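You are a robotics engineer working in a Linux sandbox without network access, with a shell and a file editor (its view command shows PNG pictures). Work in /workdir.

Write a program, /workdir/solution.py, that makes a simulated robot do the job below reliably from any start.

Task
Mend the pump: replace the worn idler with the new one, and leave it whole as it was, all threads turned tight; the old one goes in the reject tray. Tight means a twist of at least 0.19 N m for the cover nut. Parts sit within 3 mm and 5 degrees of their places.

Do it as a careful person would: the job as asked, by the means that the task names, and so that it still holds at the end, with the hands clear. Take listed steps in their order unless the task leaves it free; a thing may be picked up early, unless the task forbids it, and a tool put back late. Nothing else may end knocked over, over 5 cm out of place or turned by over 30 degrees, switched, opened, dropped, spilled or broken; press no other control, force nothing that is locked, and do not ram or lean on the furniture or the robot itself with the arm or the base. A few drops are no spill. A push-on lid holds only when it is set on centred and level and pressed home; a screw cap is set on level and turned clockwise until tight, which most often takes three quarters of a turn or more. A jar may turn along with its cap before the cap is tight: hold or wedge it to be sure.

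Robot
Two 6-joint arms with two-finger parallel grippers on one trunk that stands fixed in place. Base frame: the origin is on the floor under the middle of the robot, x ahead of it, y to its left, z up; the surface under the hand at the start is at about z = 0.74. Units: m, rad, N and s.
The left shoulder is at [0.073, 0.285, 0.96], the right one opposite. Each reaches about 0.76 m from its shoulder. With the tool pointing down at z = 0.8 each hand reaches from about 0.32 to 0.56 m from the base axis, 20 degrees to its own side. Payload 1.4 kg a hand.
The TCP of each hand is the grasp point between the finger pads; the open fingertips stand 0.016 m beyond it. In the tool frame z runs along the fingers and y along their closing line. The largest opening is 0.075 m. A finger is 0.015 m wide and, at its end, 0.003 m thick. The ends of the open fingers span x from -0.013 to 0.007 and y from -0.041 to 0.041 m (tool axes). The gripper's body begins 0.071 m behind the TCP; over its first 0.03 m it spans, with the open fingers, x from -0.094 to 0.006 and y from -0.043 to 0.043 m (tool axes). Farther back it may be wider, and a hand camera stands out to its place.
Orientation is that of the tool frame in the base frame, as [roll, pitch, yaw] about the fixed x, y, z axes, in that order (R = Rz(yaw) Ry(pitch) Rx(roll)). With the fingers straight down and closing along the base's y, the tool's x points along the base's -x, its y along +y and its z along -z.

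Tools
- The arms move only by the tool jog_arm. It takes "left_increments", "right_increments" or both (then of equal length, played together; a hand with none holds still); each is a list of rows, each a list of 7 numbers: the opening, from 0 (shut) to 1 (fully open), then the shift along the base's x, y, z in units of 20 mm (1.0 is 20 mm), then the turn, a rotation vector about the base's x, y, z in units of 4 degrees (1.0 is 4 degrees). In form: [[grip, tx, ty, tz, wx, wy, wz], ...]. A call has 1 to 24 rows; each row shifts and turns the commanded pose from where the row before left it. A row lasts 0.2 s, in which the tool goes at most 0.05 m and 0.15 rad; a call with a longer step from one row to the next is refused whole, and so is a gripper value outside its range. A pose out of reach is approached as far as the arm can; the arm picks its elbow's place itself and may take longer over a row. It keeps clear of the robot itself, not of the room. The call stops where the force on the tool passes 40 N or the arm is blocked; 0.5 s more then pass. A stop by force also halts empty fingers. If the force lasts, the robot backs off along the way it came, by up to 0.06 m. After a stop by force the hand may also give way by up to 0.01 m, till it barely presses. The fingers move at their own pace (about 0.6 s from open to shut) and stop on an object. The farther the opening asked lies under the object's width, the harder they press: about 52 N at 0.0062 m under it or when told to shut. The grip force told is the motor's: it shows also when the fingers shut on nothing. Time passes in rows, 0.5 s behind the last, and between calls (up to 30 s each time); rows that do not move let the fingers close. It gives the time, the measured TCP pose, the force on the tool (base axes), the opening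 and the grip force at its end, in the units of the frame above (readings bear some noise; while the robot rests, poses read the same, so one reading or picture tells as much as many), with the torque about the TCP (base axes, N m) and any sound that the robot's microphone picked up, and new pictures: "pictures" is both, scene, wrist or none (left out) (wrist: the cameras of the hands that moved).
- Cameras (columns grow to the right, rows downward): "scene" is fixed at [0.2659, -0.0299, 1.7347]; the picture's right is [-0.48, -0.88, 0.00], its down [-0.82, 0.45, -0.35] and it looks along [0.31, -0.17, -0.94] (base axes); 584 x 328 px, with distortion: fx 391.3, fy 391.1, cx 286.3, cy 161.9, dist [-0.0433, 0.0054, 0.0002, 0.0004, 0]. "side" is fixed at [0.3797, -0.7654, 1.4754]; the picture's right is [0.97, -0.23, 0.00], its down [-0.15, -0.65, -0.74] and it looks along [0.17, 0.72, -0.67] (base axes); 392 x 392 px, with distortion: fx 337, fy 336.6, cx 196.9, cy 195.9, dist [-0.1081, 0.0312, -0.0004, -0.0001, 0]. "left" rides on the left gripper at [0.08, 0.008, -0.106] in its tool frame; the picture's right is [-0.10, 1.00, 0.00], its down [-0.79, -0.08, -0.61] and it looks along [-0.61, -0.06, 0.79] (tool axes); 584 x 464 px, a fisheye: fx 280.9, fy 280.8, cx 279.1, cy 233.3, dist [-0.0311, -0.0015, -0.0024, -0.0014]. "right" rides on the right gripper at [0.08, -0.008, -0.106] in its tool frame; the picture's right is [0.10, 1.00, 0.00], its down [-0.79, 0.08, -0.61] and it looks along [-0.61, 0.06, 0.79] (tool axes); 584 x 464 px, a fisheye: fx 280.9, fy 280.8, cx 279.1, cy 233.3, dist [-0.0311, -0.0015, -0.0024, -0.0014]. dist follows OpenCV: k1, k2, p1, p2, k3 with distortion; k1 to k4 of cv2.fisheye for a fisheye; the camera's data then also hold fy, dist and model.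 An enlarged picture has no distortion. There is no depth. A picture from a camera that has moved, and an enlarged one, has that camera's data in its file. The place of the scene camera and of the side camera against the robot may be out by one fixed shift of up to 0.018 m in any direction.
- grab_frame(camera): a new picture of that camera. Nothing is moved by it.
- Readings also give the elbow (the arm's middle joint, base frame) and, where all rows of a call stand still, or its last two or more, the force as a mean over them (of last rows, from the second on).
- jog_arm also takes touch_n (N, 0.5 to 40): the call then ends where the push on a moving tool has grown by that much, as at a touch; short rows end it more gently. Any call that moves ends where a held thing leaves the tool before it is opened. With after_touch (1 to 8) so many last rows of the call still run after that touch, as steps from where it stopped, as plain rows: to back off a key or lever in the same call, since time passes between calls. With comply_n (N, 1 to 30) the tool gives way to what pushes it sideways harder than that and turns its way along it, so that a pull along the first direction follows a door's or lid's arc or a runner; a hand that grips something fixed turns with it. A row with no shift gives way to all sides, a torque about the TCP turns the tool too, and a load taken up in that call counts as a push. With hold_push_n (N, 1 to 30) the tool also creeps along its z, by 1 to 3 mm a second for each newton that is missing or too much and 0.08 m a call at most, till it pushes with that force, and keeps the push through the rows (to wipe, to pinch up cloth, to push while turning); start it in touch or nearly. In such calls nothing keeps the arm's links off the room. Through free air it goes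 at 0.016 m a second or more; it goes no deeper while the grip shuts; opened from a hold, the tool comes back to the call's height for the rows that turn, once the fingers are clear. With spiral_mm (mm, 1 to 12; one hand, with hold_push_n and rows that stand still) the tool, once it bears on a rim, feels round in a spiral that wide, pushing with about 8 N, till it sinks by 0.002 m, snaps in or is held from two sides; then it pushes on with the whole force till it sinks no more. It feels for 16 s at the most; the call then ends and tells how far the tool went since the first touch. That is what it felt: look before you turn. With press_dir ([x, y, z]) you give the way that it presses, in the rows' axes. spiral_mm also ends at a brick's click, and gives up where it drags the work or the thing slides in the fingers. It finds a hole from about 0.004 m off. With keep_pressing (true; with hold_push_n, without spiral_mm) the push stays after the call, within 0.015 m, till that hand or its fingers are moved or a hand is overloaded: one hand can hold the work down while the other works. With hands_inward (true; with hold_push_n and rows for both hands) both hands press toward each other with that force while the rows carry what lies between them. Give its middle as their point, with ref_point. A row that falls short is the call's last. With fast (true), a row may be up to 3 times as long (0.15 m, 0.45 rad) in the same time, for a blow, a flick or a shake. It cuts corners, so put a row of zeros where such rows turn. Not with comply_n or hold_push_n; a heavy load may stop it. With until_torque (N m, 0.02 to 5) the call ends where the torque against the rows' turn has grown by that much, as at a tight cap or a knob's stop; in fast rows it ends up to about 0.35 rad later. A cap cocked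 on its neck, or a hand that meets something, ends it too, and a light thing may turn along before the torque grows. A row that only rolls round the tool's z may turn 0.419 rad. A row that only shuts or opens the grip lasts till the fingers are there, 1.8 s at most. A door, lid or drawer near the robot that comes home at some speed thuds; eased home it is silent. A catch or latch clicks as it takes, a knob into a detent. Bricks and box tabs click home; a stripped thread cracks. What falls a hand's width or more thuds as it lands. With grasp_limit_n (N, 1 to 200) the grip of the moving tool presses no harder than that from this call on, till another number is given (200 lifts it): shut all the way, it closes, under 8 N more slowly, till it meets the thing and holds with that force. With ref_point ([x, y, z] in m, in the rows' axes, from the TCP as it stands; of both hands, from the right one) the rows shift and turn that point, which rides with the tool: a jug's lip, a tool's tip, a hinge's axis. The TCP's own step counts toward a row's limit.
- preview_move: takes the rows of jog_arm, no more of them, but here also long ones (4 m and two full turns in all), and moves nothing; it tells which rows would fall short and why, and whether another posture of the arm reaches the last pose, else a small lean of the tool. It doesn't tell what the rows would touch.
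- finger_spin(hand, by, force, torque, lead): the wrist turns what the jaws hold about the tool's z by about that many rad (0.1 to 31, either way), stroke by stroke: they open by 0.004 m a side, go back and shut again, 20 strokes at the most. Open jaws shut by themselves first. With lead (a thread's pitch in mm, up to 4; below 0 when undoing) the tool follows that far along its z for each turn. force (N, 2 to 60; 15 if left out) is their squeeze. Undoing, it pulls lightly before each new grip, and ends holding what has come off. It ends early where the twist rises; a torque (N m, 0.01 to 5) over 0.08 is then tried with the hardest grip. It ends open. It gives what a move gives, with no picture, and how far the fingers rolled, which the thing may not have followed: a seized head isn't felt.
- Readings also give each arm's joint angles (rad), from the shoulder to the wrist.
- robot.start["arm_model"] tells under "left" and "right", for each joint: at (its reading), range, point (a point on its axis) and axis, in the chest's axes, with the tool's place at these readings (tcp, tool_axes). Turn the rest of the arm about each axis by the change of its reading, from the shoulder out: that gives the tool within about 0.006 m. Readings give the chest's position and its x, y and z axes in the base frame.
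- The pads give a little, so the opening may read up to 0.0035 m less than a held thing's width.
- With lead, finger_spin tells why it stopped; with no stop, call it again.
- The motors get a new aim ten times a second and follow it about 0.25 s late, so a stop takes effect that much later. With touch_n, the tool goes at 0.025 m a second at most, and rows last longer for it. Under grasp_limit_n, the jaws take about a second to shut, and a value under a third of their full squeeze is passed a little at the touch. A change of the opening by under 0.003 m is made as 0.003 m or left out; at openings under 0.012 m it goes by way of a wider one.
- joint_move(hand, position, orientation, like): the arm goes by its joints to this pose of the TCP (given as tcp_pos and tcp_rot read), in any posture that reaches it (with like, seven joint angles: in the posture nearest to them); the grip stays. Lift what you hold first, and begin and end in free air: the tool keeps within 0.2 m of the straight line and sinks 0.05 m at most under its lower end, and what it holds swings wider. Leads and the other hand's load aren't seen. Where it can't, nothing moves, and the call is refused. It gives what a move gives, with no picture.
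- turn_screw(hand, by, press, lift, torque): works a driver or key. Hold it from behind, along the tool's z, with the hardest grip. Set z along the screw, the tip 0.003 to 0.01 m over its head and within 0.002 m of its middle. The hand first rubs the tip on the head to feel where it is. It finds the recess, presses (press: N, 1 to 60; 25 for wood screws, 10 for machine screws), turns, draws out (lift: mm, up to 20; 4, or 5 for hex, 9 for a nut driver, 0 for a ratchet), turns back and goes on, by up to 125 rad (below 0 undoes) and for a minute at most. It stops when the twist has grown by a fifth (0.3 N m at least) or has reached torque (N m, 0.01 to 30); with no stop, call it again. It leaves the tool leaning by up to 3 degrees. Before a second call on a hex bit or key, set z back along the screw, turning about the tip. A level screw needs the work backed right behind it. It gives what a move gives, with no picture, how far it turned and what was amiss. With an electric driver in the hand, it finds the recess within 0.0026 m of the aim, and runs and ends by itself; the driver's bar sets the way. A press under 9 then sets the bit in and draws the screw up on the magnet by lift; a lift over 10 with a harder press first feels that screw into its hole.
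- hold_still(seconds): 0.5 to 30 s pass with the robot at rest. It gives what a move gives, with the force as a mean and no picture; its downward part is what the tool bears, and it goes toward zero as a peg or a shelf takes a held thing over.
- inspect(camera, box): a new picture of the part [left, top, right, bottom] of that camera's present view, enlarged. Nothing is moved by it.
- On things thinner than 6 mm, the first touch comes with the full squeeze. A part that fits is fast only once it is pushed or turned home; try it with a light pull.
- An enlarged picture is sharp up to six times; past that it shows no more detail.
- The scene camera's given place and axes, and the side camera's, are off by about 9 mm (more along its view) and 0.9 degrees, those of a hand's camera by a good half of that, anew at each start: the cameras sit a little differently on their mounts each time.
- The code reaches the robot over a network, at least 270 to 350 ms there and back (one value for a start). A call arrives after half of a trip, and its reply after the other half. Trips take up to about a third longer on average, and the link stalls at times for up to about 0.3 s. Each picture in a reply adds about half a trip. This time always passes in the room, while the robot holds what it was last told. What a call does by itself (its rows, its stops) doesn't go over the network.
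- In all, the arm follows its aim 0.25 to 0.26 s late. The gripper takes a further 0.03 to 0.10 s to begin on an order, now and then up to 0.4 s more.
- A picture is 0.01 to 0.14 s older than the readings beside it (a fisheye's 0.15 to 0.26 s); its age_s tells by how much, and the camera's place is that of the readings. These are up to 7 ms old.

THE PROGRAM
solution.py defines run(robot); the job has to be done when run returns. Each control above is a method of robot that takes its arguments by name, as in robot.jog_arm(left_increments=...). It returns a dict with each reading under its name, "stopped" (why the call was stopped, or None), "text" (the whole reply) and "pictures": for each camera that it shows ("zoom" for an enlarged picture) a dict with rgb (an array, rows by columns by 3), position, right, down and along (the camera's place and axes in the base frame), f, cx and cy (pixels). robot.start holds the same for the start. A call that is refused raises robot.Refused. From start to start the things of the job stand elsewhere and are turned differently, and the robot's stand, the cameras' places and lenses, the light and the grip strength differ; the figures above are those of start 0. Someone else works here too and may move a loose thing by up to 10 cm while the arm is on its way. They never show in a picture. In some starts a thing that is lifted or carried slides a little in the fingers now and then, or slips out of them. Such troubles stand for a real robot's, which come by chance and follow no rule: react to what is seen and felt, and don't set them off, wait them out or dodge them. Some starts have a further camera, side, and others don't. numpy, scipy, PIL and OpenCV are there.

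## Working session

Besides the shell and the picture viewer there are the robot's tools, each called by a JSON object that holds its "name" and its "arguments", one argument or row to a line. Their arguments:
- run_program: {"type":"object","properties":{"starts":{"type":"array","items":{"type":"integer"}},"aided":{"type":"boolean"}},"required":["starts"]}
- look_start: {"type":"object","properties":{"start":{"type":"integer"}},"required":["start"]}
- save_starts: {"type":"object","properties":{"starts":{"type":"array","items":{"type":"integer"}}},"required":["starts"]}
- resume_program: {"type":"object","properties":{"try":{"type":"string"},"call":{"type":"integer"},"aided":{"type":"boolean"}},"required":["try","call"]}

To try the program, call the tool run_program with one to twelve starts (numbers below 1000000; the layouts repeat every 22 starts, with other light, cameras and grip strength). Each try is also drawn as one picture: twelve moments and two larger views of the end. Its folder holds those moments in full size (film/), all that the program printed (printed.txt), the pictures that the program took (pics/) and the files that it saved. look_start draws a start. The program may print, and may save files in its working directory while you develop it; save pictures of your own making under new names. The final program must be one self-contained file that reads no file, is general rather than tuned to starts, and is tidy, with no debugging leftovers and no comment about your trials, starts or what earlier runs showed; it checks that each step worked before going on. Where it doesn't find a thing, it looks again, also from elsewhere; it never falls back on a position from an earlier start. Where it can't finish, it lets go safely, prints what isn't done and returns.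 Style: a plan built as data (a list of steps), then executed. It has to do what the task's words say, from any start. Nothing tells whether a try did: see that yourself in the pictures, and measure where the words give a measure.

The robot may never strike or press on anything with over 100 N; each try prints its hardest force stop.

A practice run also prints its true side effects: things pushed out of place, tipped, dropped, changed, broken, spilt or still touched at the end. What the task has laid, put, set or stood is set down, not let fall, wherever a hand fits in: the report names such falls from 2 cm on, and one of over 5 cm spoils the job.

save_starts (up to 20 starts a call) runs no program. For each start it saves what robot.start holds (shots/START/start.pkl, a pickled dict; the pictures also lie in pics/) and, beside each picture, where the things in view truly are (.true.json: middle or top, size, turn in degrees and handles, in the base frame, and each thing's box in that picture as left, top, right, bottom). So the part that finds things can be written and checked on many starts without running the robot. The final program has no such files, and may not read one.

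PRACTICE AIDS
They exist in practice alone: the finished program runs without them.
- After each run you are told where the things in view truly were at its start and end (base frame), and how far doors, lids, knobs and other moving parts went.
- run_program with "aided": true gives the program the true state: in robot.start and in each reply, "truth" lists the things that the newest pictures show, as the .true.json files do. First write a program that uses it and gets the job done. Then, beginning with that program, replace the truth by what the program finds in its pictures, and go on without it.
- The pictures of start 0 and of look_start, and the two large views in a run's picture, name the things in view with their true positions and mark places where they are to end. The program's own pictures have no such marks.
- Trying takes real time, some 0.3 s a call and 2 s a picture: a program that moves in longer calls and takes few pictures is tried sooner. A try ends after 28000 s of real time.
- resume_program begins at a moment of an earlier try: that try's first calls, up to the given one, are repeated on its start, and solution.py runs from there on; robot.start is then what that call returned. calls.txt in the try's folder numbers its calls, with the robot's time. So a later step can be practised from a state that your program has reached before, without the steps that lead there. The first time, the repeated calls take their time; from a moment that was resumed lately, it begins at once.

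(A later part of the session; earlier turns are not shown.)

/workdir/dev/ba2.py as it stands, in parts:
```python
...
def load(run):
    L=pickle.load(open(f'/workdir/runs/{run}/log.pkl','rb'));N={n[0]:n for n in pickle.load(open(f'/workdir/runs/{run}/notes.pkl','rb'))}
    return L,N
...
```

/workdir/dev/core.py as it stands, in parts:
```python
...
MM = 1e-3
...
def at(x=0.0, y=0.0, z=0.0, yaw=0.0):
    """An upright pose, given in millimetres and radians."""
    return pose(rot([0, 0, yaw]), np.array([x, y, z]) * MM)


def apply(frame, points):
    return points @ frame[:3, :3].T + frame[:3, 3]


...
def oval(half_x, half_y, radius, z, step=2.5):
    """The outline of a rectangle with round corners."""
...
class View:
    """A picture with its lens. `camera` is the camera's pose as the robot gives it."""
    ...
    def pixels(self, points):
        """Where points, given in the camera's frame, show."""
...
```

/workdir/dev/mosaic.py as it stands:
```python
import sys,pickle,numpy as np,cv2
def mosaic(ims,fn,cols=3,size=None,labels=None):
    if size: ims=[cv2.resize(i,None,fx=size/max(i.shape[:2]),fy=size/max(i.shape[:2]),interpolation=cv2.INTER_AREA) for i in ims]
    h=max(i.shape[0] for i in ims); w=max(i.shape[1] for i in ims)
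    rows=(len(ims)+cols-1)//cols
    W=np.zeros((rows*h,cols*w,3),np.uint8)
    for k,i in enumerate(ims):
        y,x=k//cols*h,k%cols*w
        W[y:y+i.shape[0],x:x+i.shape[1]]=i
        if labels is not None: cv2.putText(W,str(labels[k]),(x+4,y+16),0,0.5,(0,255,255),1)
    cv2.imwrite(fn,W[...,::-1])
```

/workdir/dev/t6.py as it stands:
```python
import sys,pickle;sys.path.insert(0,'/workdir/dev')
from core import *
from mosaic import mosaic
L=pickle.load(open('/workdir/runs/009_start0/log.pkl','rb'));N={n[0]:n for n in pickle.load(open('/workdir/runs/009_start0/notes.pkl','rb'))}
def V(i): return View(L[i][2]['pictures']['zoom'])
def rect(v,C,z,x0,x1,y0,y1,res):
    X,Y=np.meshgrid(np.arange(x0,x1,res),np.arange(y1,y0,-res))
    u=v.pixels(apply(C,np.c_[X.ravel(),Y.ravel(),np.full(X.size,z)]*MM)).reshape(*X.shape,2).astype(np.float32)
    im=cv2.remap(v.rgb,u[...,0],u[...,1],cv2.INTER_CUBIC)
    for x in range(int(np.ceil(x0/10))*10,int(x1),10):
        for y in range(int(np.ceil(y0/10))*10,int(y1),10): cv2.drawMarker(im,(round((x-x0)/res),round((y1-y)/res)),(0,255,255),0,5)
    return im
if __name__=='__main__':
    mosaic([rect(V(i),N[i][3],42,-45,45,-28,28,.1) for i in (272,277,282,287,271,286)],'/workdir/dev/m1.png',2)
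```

View /workdir/dev/m1.png

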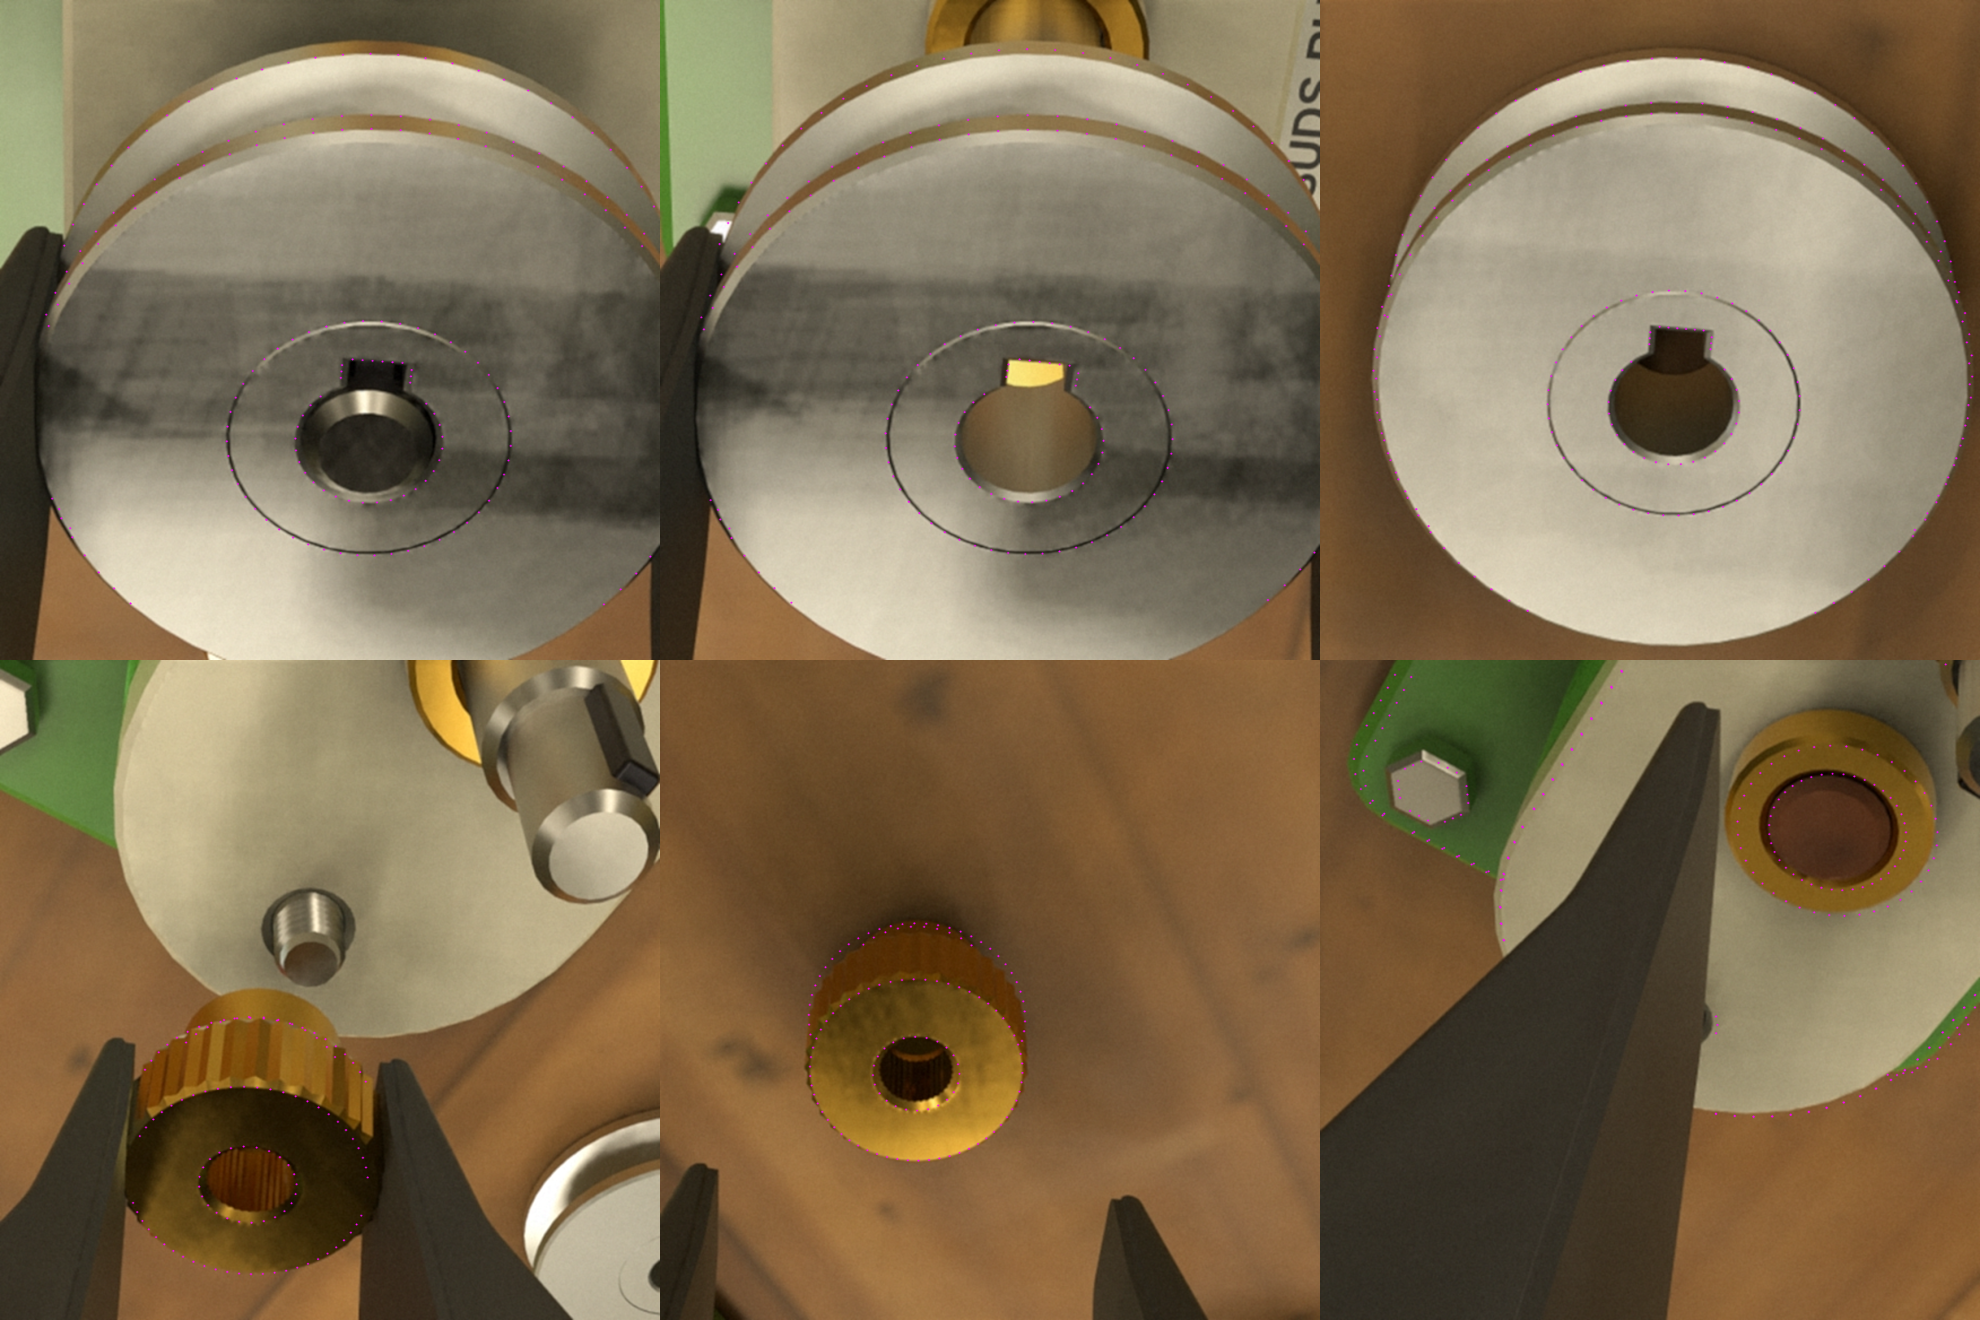

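```bash
cd /workdir
cd dev && python3 - <<'E'
import pickle,numpy as np,cv2,json,glob
from mosaic import *
S=[pickle.load(open(f'/workdir/shots/{i}/start.pkl','rb')) for i in range(26)]
for i,s in enumerate(S):
    T={}
    for f in glob.glob(f'/workdir/shots/{i}/pics/*.true.json'):
        d=json.load(open(f))
        for t in (d if isinstance(d,list) else d.get('things',d)): T[t['name']]=t
    if i==0: print({k:(v.get('centre'),v.get('size')) for k,v in T.items()})
    g=lambda n:[(np.round(v['centre'][:2],3).tolist(),v.get('turn',v.get('yaw'))) for k,v in T.items() if n in k][:1]
    print(i,np.round(s['right_tcp_pos'],2),np.round(s['left_tcp_pos'],2),'pump',g('pump cover'),'tray',g('tray'),'idler',g('new'))
mosaic([S[i]['pictures']['right']['rgb'] for i in (0,1,8,10,17,4)]+[S[i]['pictures']['left']['rgb'] for i in (2,8,13)],'/workdir/dev/m1.png',3,584)
L=pickle.load(open('/workdir/runs/009_start0/log.pkl','rb'));print(L[270][2]['pictures']['zoom']['rgb'].shape,L[270][1],L[271][2]['pictures']['zoom']['rgb'].shape,L[271][1])
E
ls /workdir/runs/009_start0/film
```

```text
{'idler': ([0.614, -0.168, 0.76], [0.042, 0.042, 0.04]), 'pump cover': ([0.47, -0.2, 0.792], [0.144, 0.058, 0.021]), 'pump pulley': ([0.47, -0.182, 0.83], [0.052, 0.052, 0.016]), 'cover nut': ([0.47, -0.258, 0.806], [0.026, 0.026, 0.021]), 'worn idler': ([0.471, -0.219, 0.784], [0.042, 0.039, 0.04]), 'pump scrap': (None, [0.124, 0.094]), 'reject tray': ([0.495, 0.07, 0.754], [0.13, 0.1, 0.028]), 'safety goggles': ([0.625, -0.46, 0.777], [0.164, 0.159, 0.076])}
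0 [ 0.32 -0.23  0.99] [0.28 0.   0.99] pump [([0.47, -0.2], -90.0)] tray [([0.495, 0.07], -87.0)] idler []
1 [ 0.29 -0.16  0.99] [0.26 0.08 0.99] pump [([0.47, -0.1], -90.0)] tray [([0.495, 0.17], -87.0)] idler []
2 [ 0.24 -0.48  1.02] [0.26 0.09 0.99] pump [([0.47, -0.1], -90.0)] tray [([0.495, 0.17], -87.0)] idler []
3 [ 0.3  -0.26  0.99] [0.27 0.01 0.99] pump [([0.52, -0.25], -90.0)] tray [([0.545, 0.02], -87.0)] idler []
4 [ 0.29 -0.16  0.99] [0.25 0.11 1.03] pump [([0.47, -0.1], -90.0)] tray [([0.495, 0.17], -87.0)] idler []
5 [ 0.33 -0.22  0.99] [0.27 0.05 0.99] pump [([0.52, -0.2], -90.0)] tray [([0.545, 0.07], -87.0)] idler []
6 [ 0.34 -0.29  0.99] [ 0.27 -0.02  1.  ] pump [([0.47, -0.25], -90.0)] tray [([0.495, 0.02], -87.0)] idler []
7 [ 0.29 -0.17  0.99] [0.27 0.06 0.99] pump [([0.47, -0.1], -90.0)] tray [([0.495, 0.17], -87.0)] idler []
8 [ 0.3  -0.26  0.99] [ 0.27 -0.01  0.99] pump [([0.47, -0.2], -90.0)] tray [([0.421, -0.062], -153.0)] idler []
9 [ 0.32 -0.24  0.99] [0.26 0.08 0.99] pump [([0.52, -0.15], -90.0)] tray [([0.545, 0.12], -87.0)] idler []
10 [ 0.27 -0.29  0.99] [0.27 0.04 0.99] pump [([0.47, -0.2], -90.0)] tray [([0.418, -0.061], -149.0)] idler []
11 [ 0.35 -0.25  0.99] [0.27 0.01 0.99] pump [([0.47, -0.2], -90.0)] tray [([0.495, 0.07], -87.0)] idler []
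12 [ 0.33 -0.27  0.99] [0.27 0.01 0.99] pump [([0.52, -0.2], -90.0)] tray [([0.545, 0.07], -87.0)] idler []
13 [ 0.32 -0.24  0.99] [0.27 0.04 0.99] pump [([0.52, -0.15], -90.0)] tray [([0.545, 0.12], -87.0)] idler []
14 [ 0.33 -0.22  0.99] [0.27 0.05 0.99] pump [([0.52, -0.15], -90.0)] tray [([0.545, 0.12], -87.0)] idler []
15 [ 0.32 -0.22  0.99] [0.27 0.   1.  ] pump [([0.47, -0.2], -90.0)] tray [([0.495, 0.07], -87.0)] idler []
16 [ 0.31 -0.3   0.99] [0.27 0.01 0.99] pump [([0.47, -0.2], -90.0)] tray [([0.495, 0.07], -87.0)] idler []
17 [ 0.31 -0.31  0.99] [0.27 0.   1.  ] pump [([0.47, -0.2], -90.0)] tray [([0.458, -0.06], -173.0)] idler []
18 [ 0.28 -0.19  1.03] [0.27 0.03 0.99] pump [([0.47, -0.15], -90.0)] tray [([0.495, 0.12], -87.0)] idler []
19 [ 0.33 -0.22  0.99] [0.27 0.02 0.99] pump [([0.47, -0.2], -90.0)] tray [([0.495, 0.07], -87.0)] idler []
20 [ 0.32 -0.23  0.99] [0.27 0.06 0.99] pump [([0.52, -0.15], -90.0)] tray [([0.545, 0.12], -87.0)] idler []
21 [ 0.3  -0.26  0.99] [ 0.27 -0.02  0.99] pump [([0.47, -0.25], -90.0)] tray [([0.495, 0.02], -87.0)] idler []
22 [ 0.29 -0.26  0.99] [0.27 0.04 0.99] pump [([0.47, -0.2], -90.0)] tray [([0.495, 0.07], -87.0)] idler []
23 [ 0.29 -0.16  0.99] [0.26 0.09 0.99] pump [([0.47, -0.1], -90.0)] tray [([0.495, 0.17], -87.0)] idler []
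24 [ 0.29 -0.16  0.99] [0.31 0.12 0.99] pump [([0.47, -0.1], -90.0)] tray [([0.495, 0.17], -87.0)] idler []
25 [ 0.3  -0.32  0.99] [0.27 0.   1.  ] pump [([0.52, -0.25], -90.0)] tray [([0.545, 0.02], -87.0)] idler []
(584, 584, 3) {'camera': 'right', 'box': [181, 75, 372, 265]} (584, 584, 3) {'camera': 'right', 'box': [275, 153, 363, 241]}
00_56s.png
01_80s.png
02_100s.png
03_127s.png
04_168s.png
05_216s.png
06_256s.png
07_321s.png
08_397s.png
09_500s.png
10_585s.png
11_686s.png
```

View /workdir/dev/m1.png

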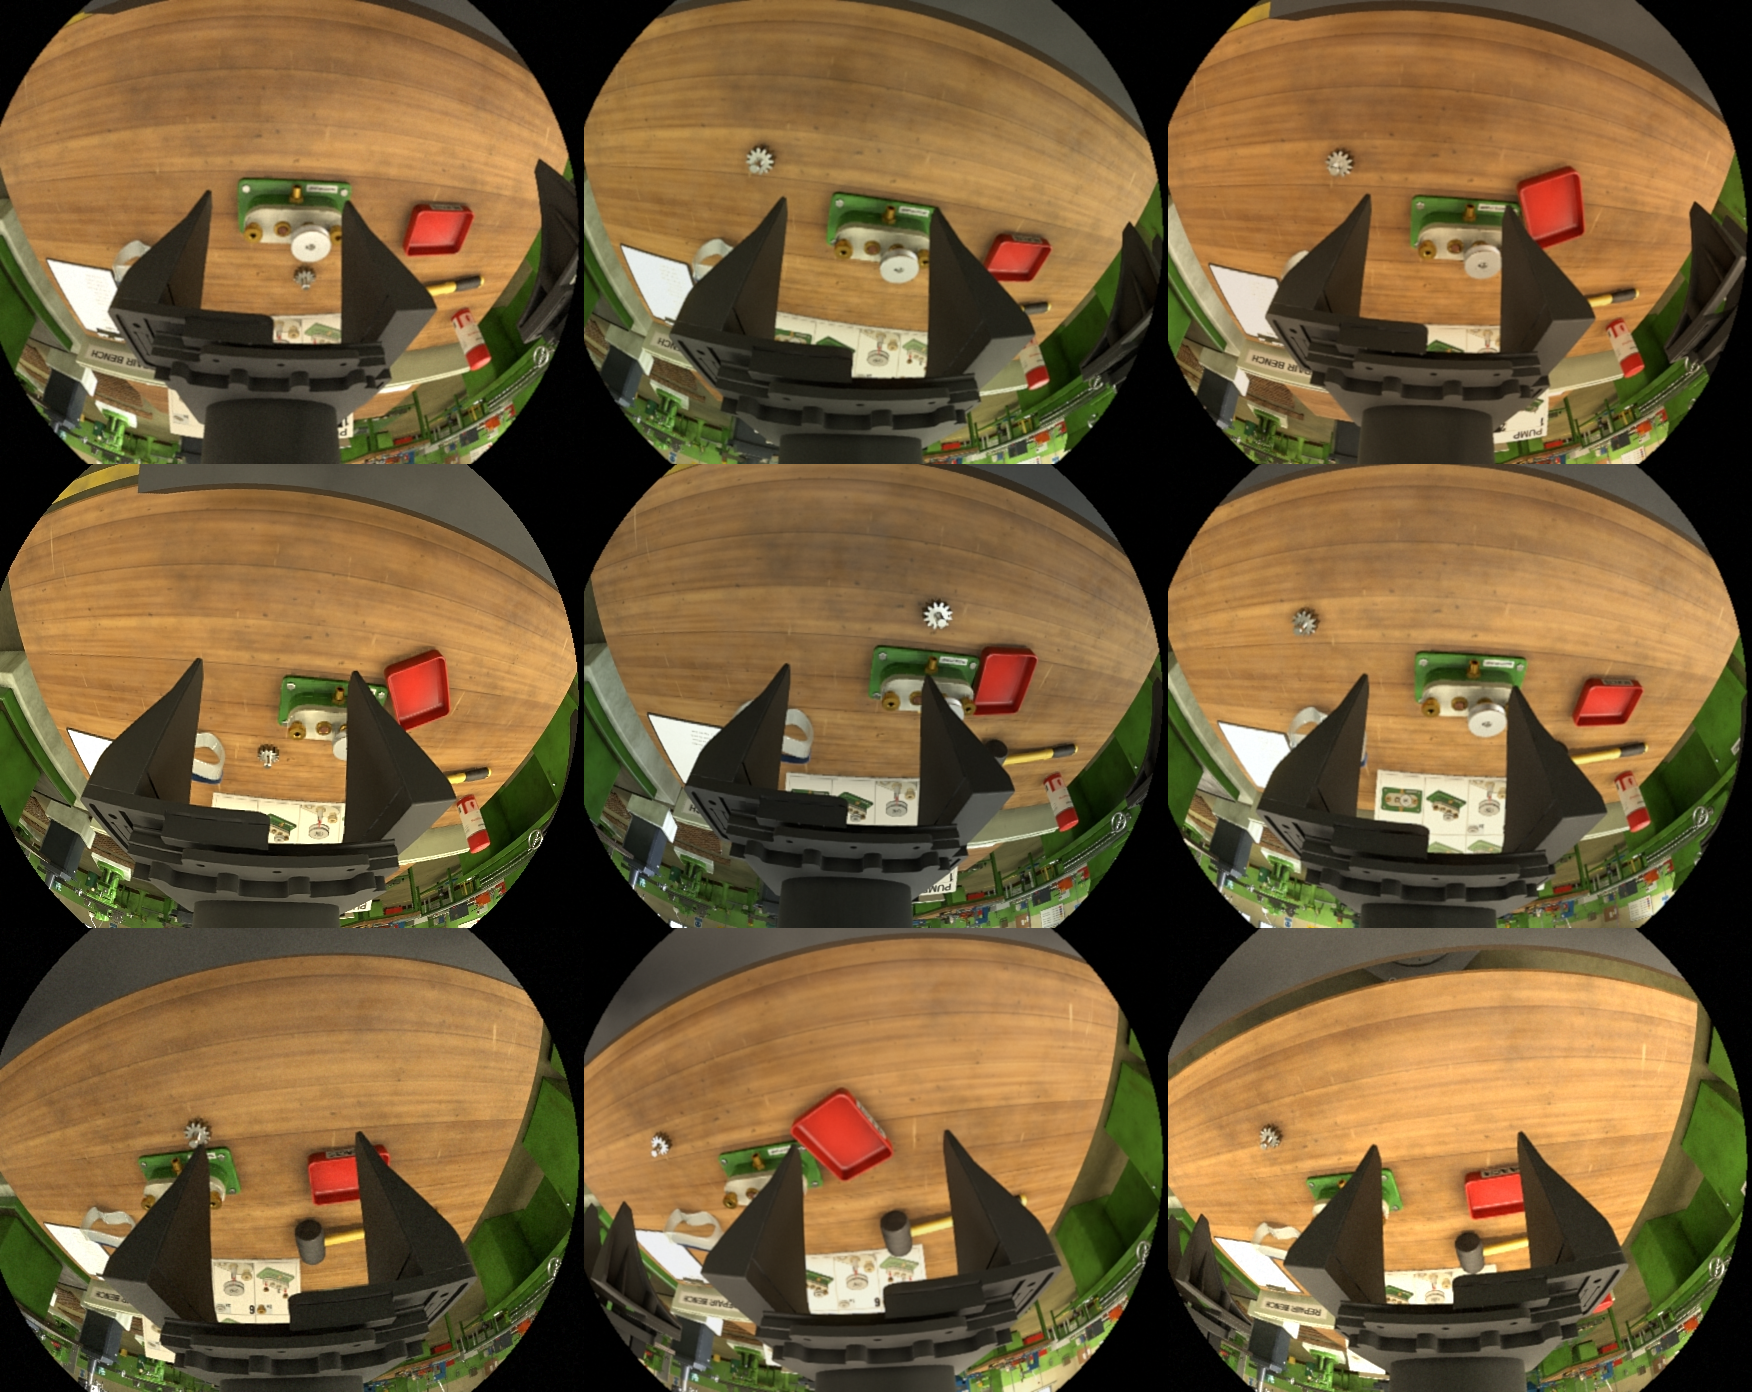

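View /workdir/runs/009_start0/film.png

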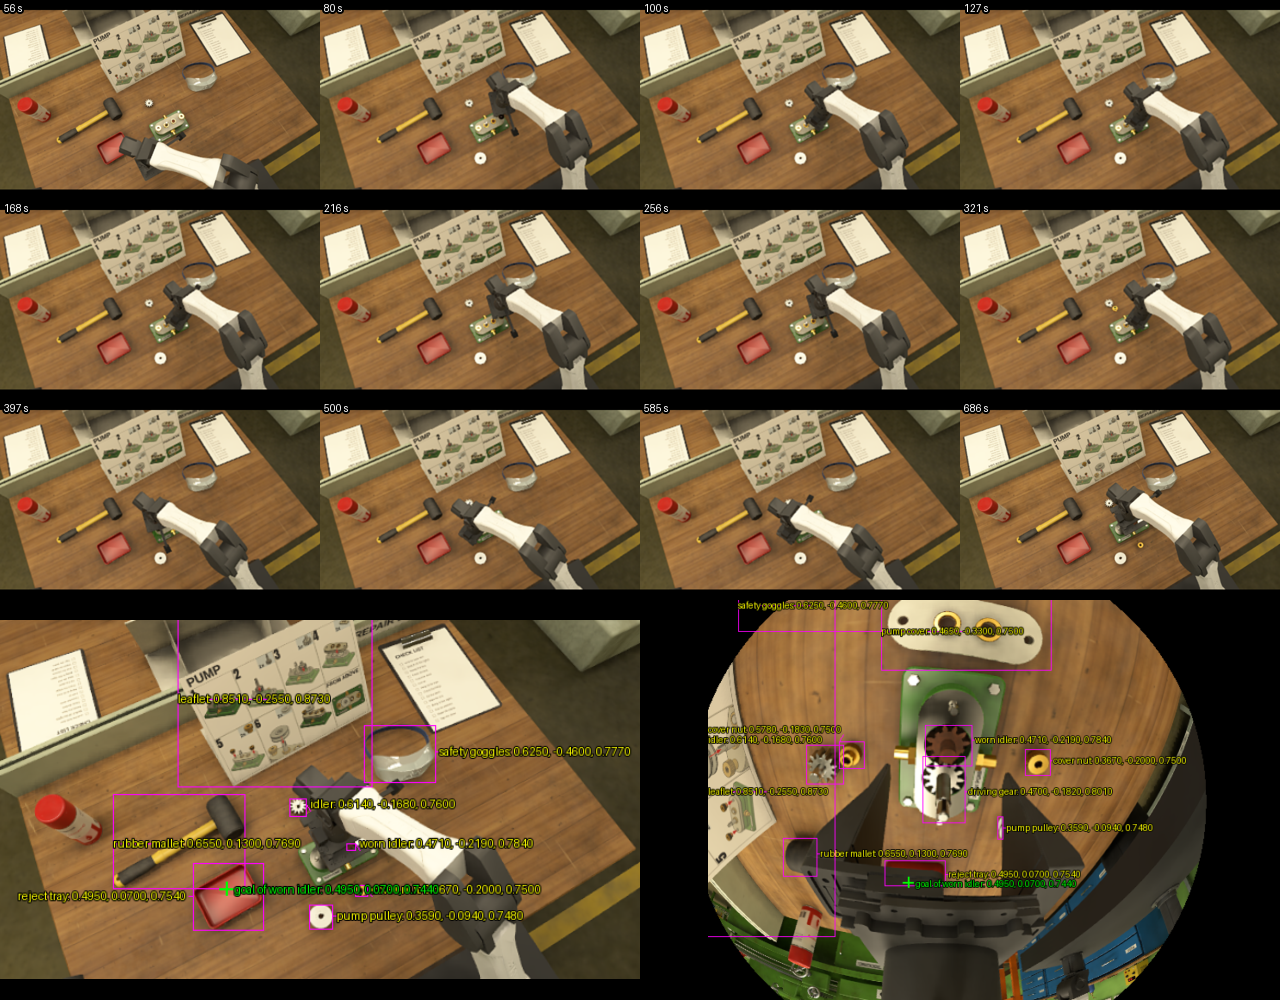

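```bash
cd /workdir/dev && cat > t9.py <<'E'
from ba2 import *
from t6 import rect
L,N=load('009_start0')
V=lambda i:View(L[i][2]['pictures']['zoom'])
Cs=pickle.load(open('open_C.pkl','rb'))
def side(v,C,plane,val,a0,a1,z0,z1,res=.05):
    A,Z=np.meshgrid(np.arange(a0,a1,res),np.arange(z1,z0,-res));K=np.full(A.size,val)
    P=np.c_[K,A.ravel(),Z.ravel()] if plane=='x' else np.c_[A.ravel(),K,Z.ravel()]
    u=v.pixels(apply(C@at(-18,0,0),P*MM)).reshape(*A.shape,2).astype(np.float32)
    im=cv2.remap(v.rgb,u[...,0],u[...,1],cv2.INTER_CUBIC);im=(255*(im/255.)**.6).astype(np.uint8)
    for a in range(int(a0),int(a1),2):
        for z in range(int(z0),int(z1),2): cv2.drawMarker(im,(round((a-a0)/res),round((z1-z)/res)),(0,255,255) if a or z%10 else (255,0,0),0,4)
    return im
mosaic([side(V(286),Cs[3],'x',6.5,-10,10,76,106),side(V(281),Cs[2],'x',6.5,-10,10,76,106),side(V(272),Cs[0],'y',-1.7,-10,10,76,106),side(V(271),Cs[0],'y',-1.7,-10,10,76,106)],'m1.png',4)
E
python3 t9.py
```

```text
(no output)
```

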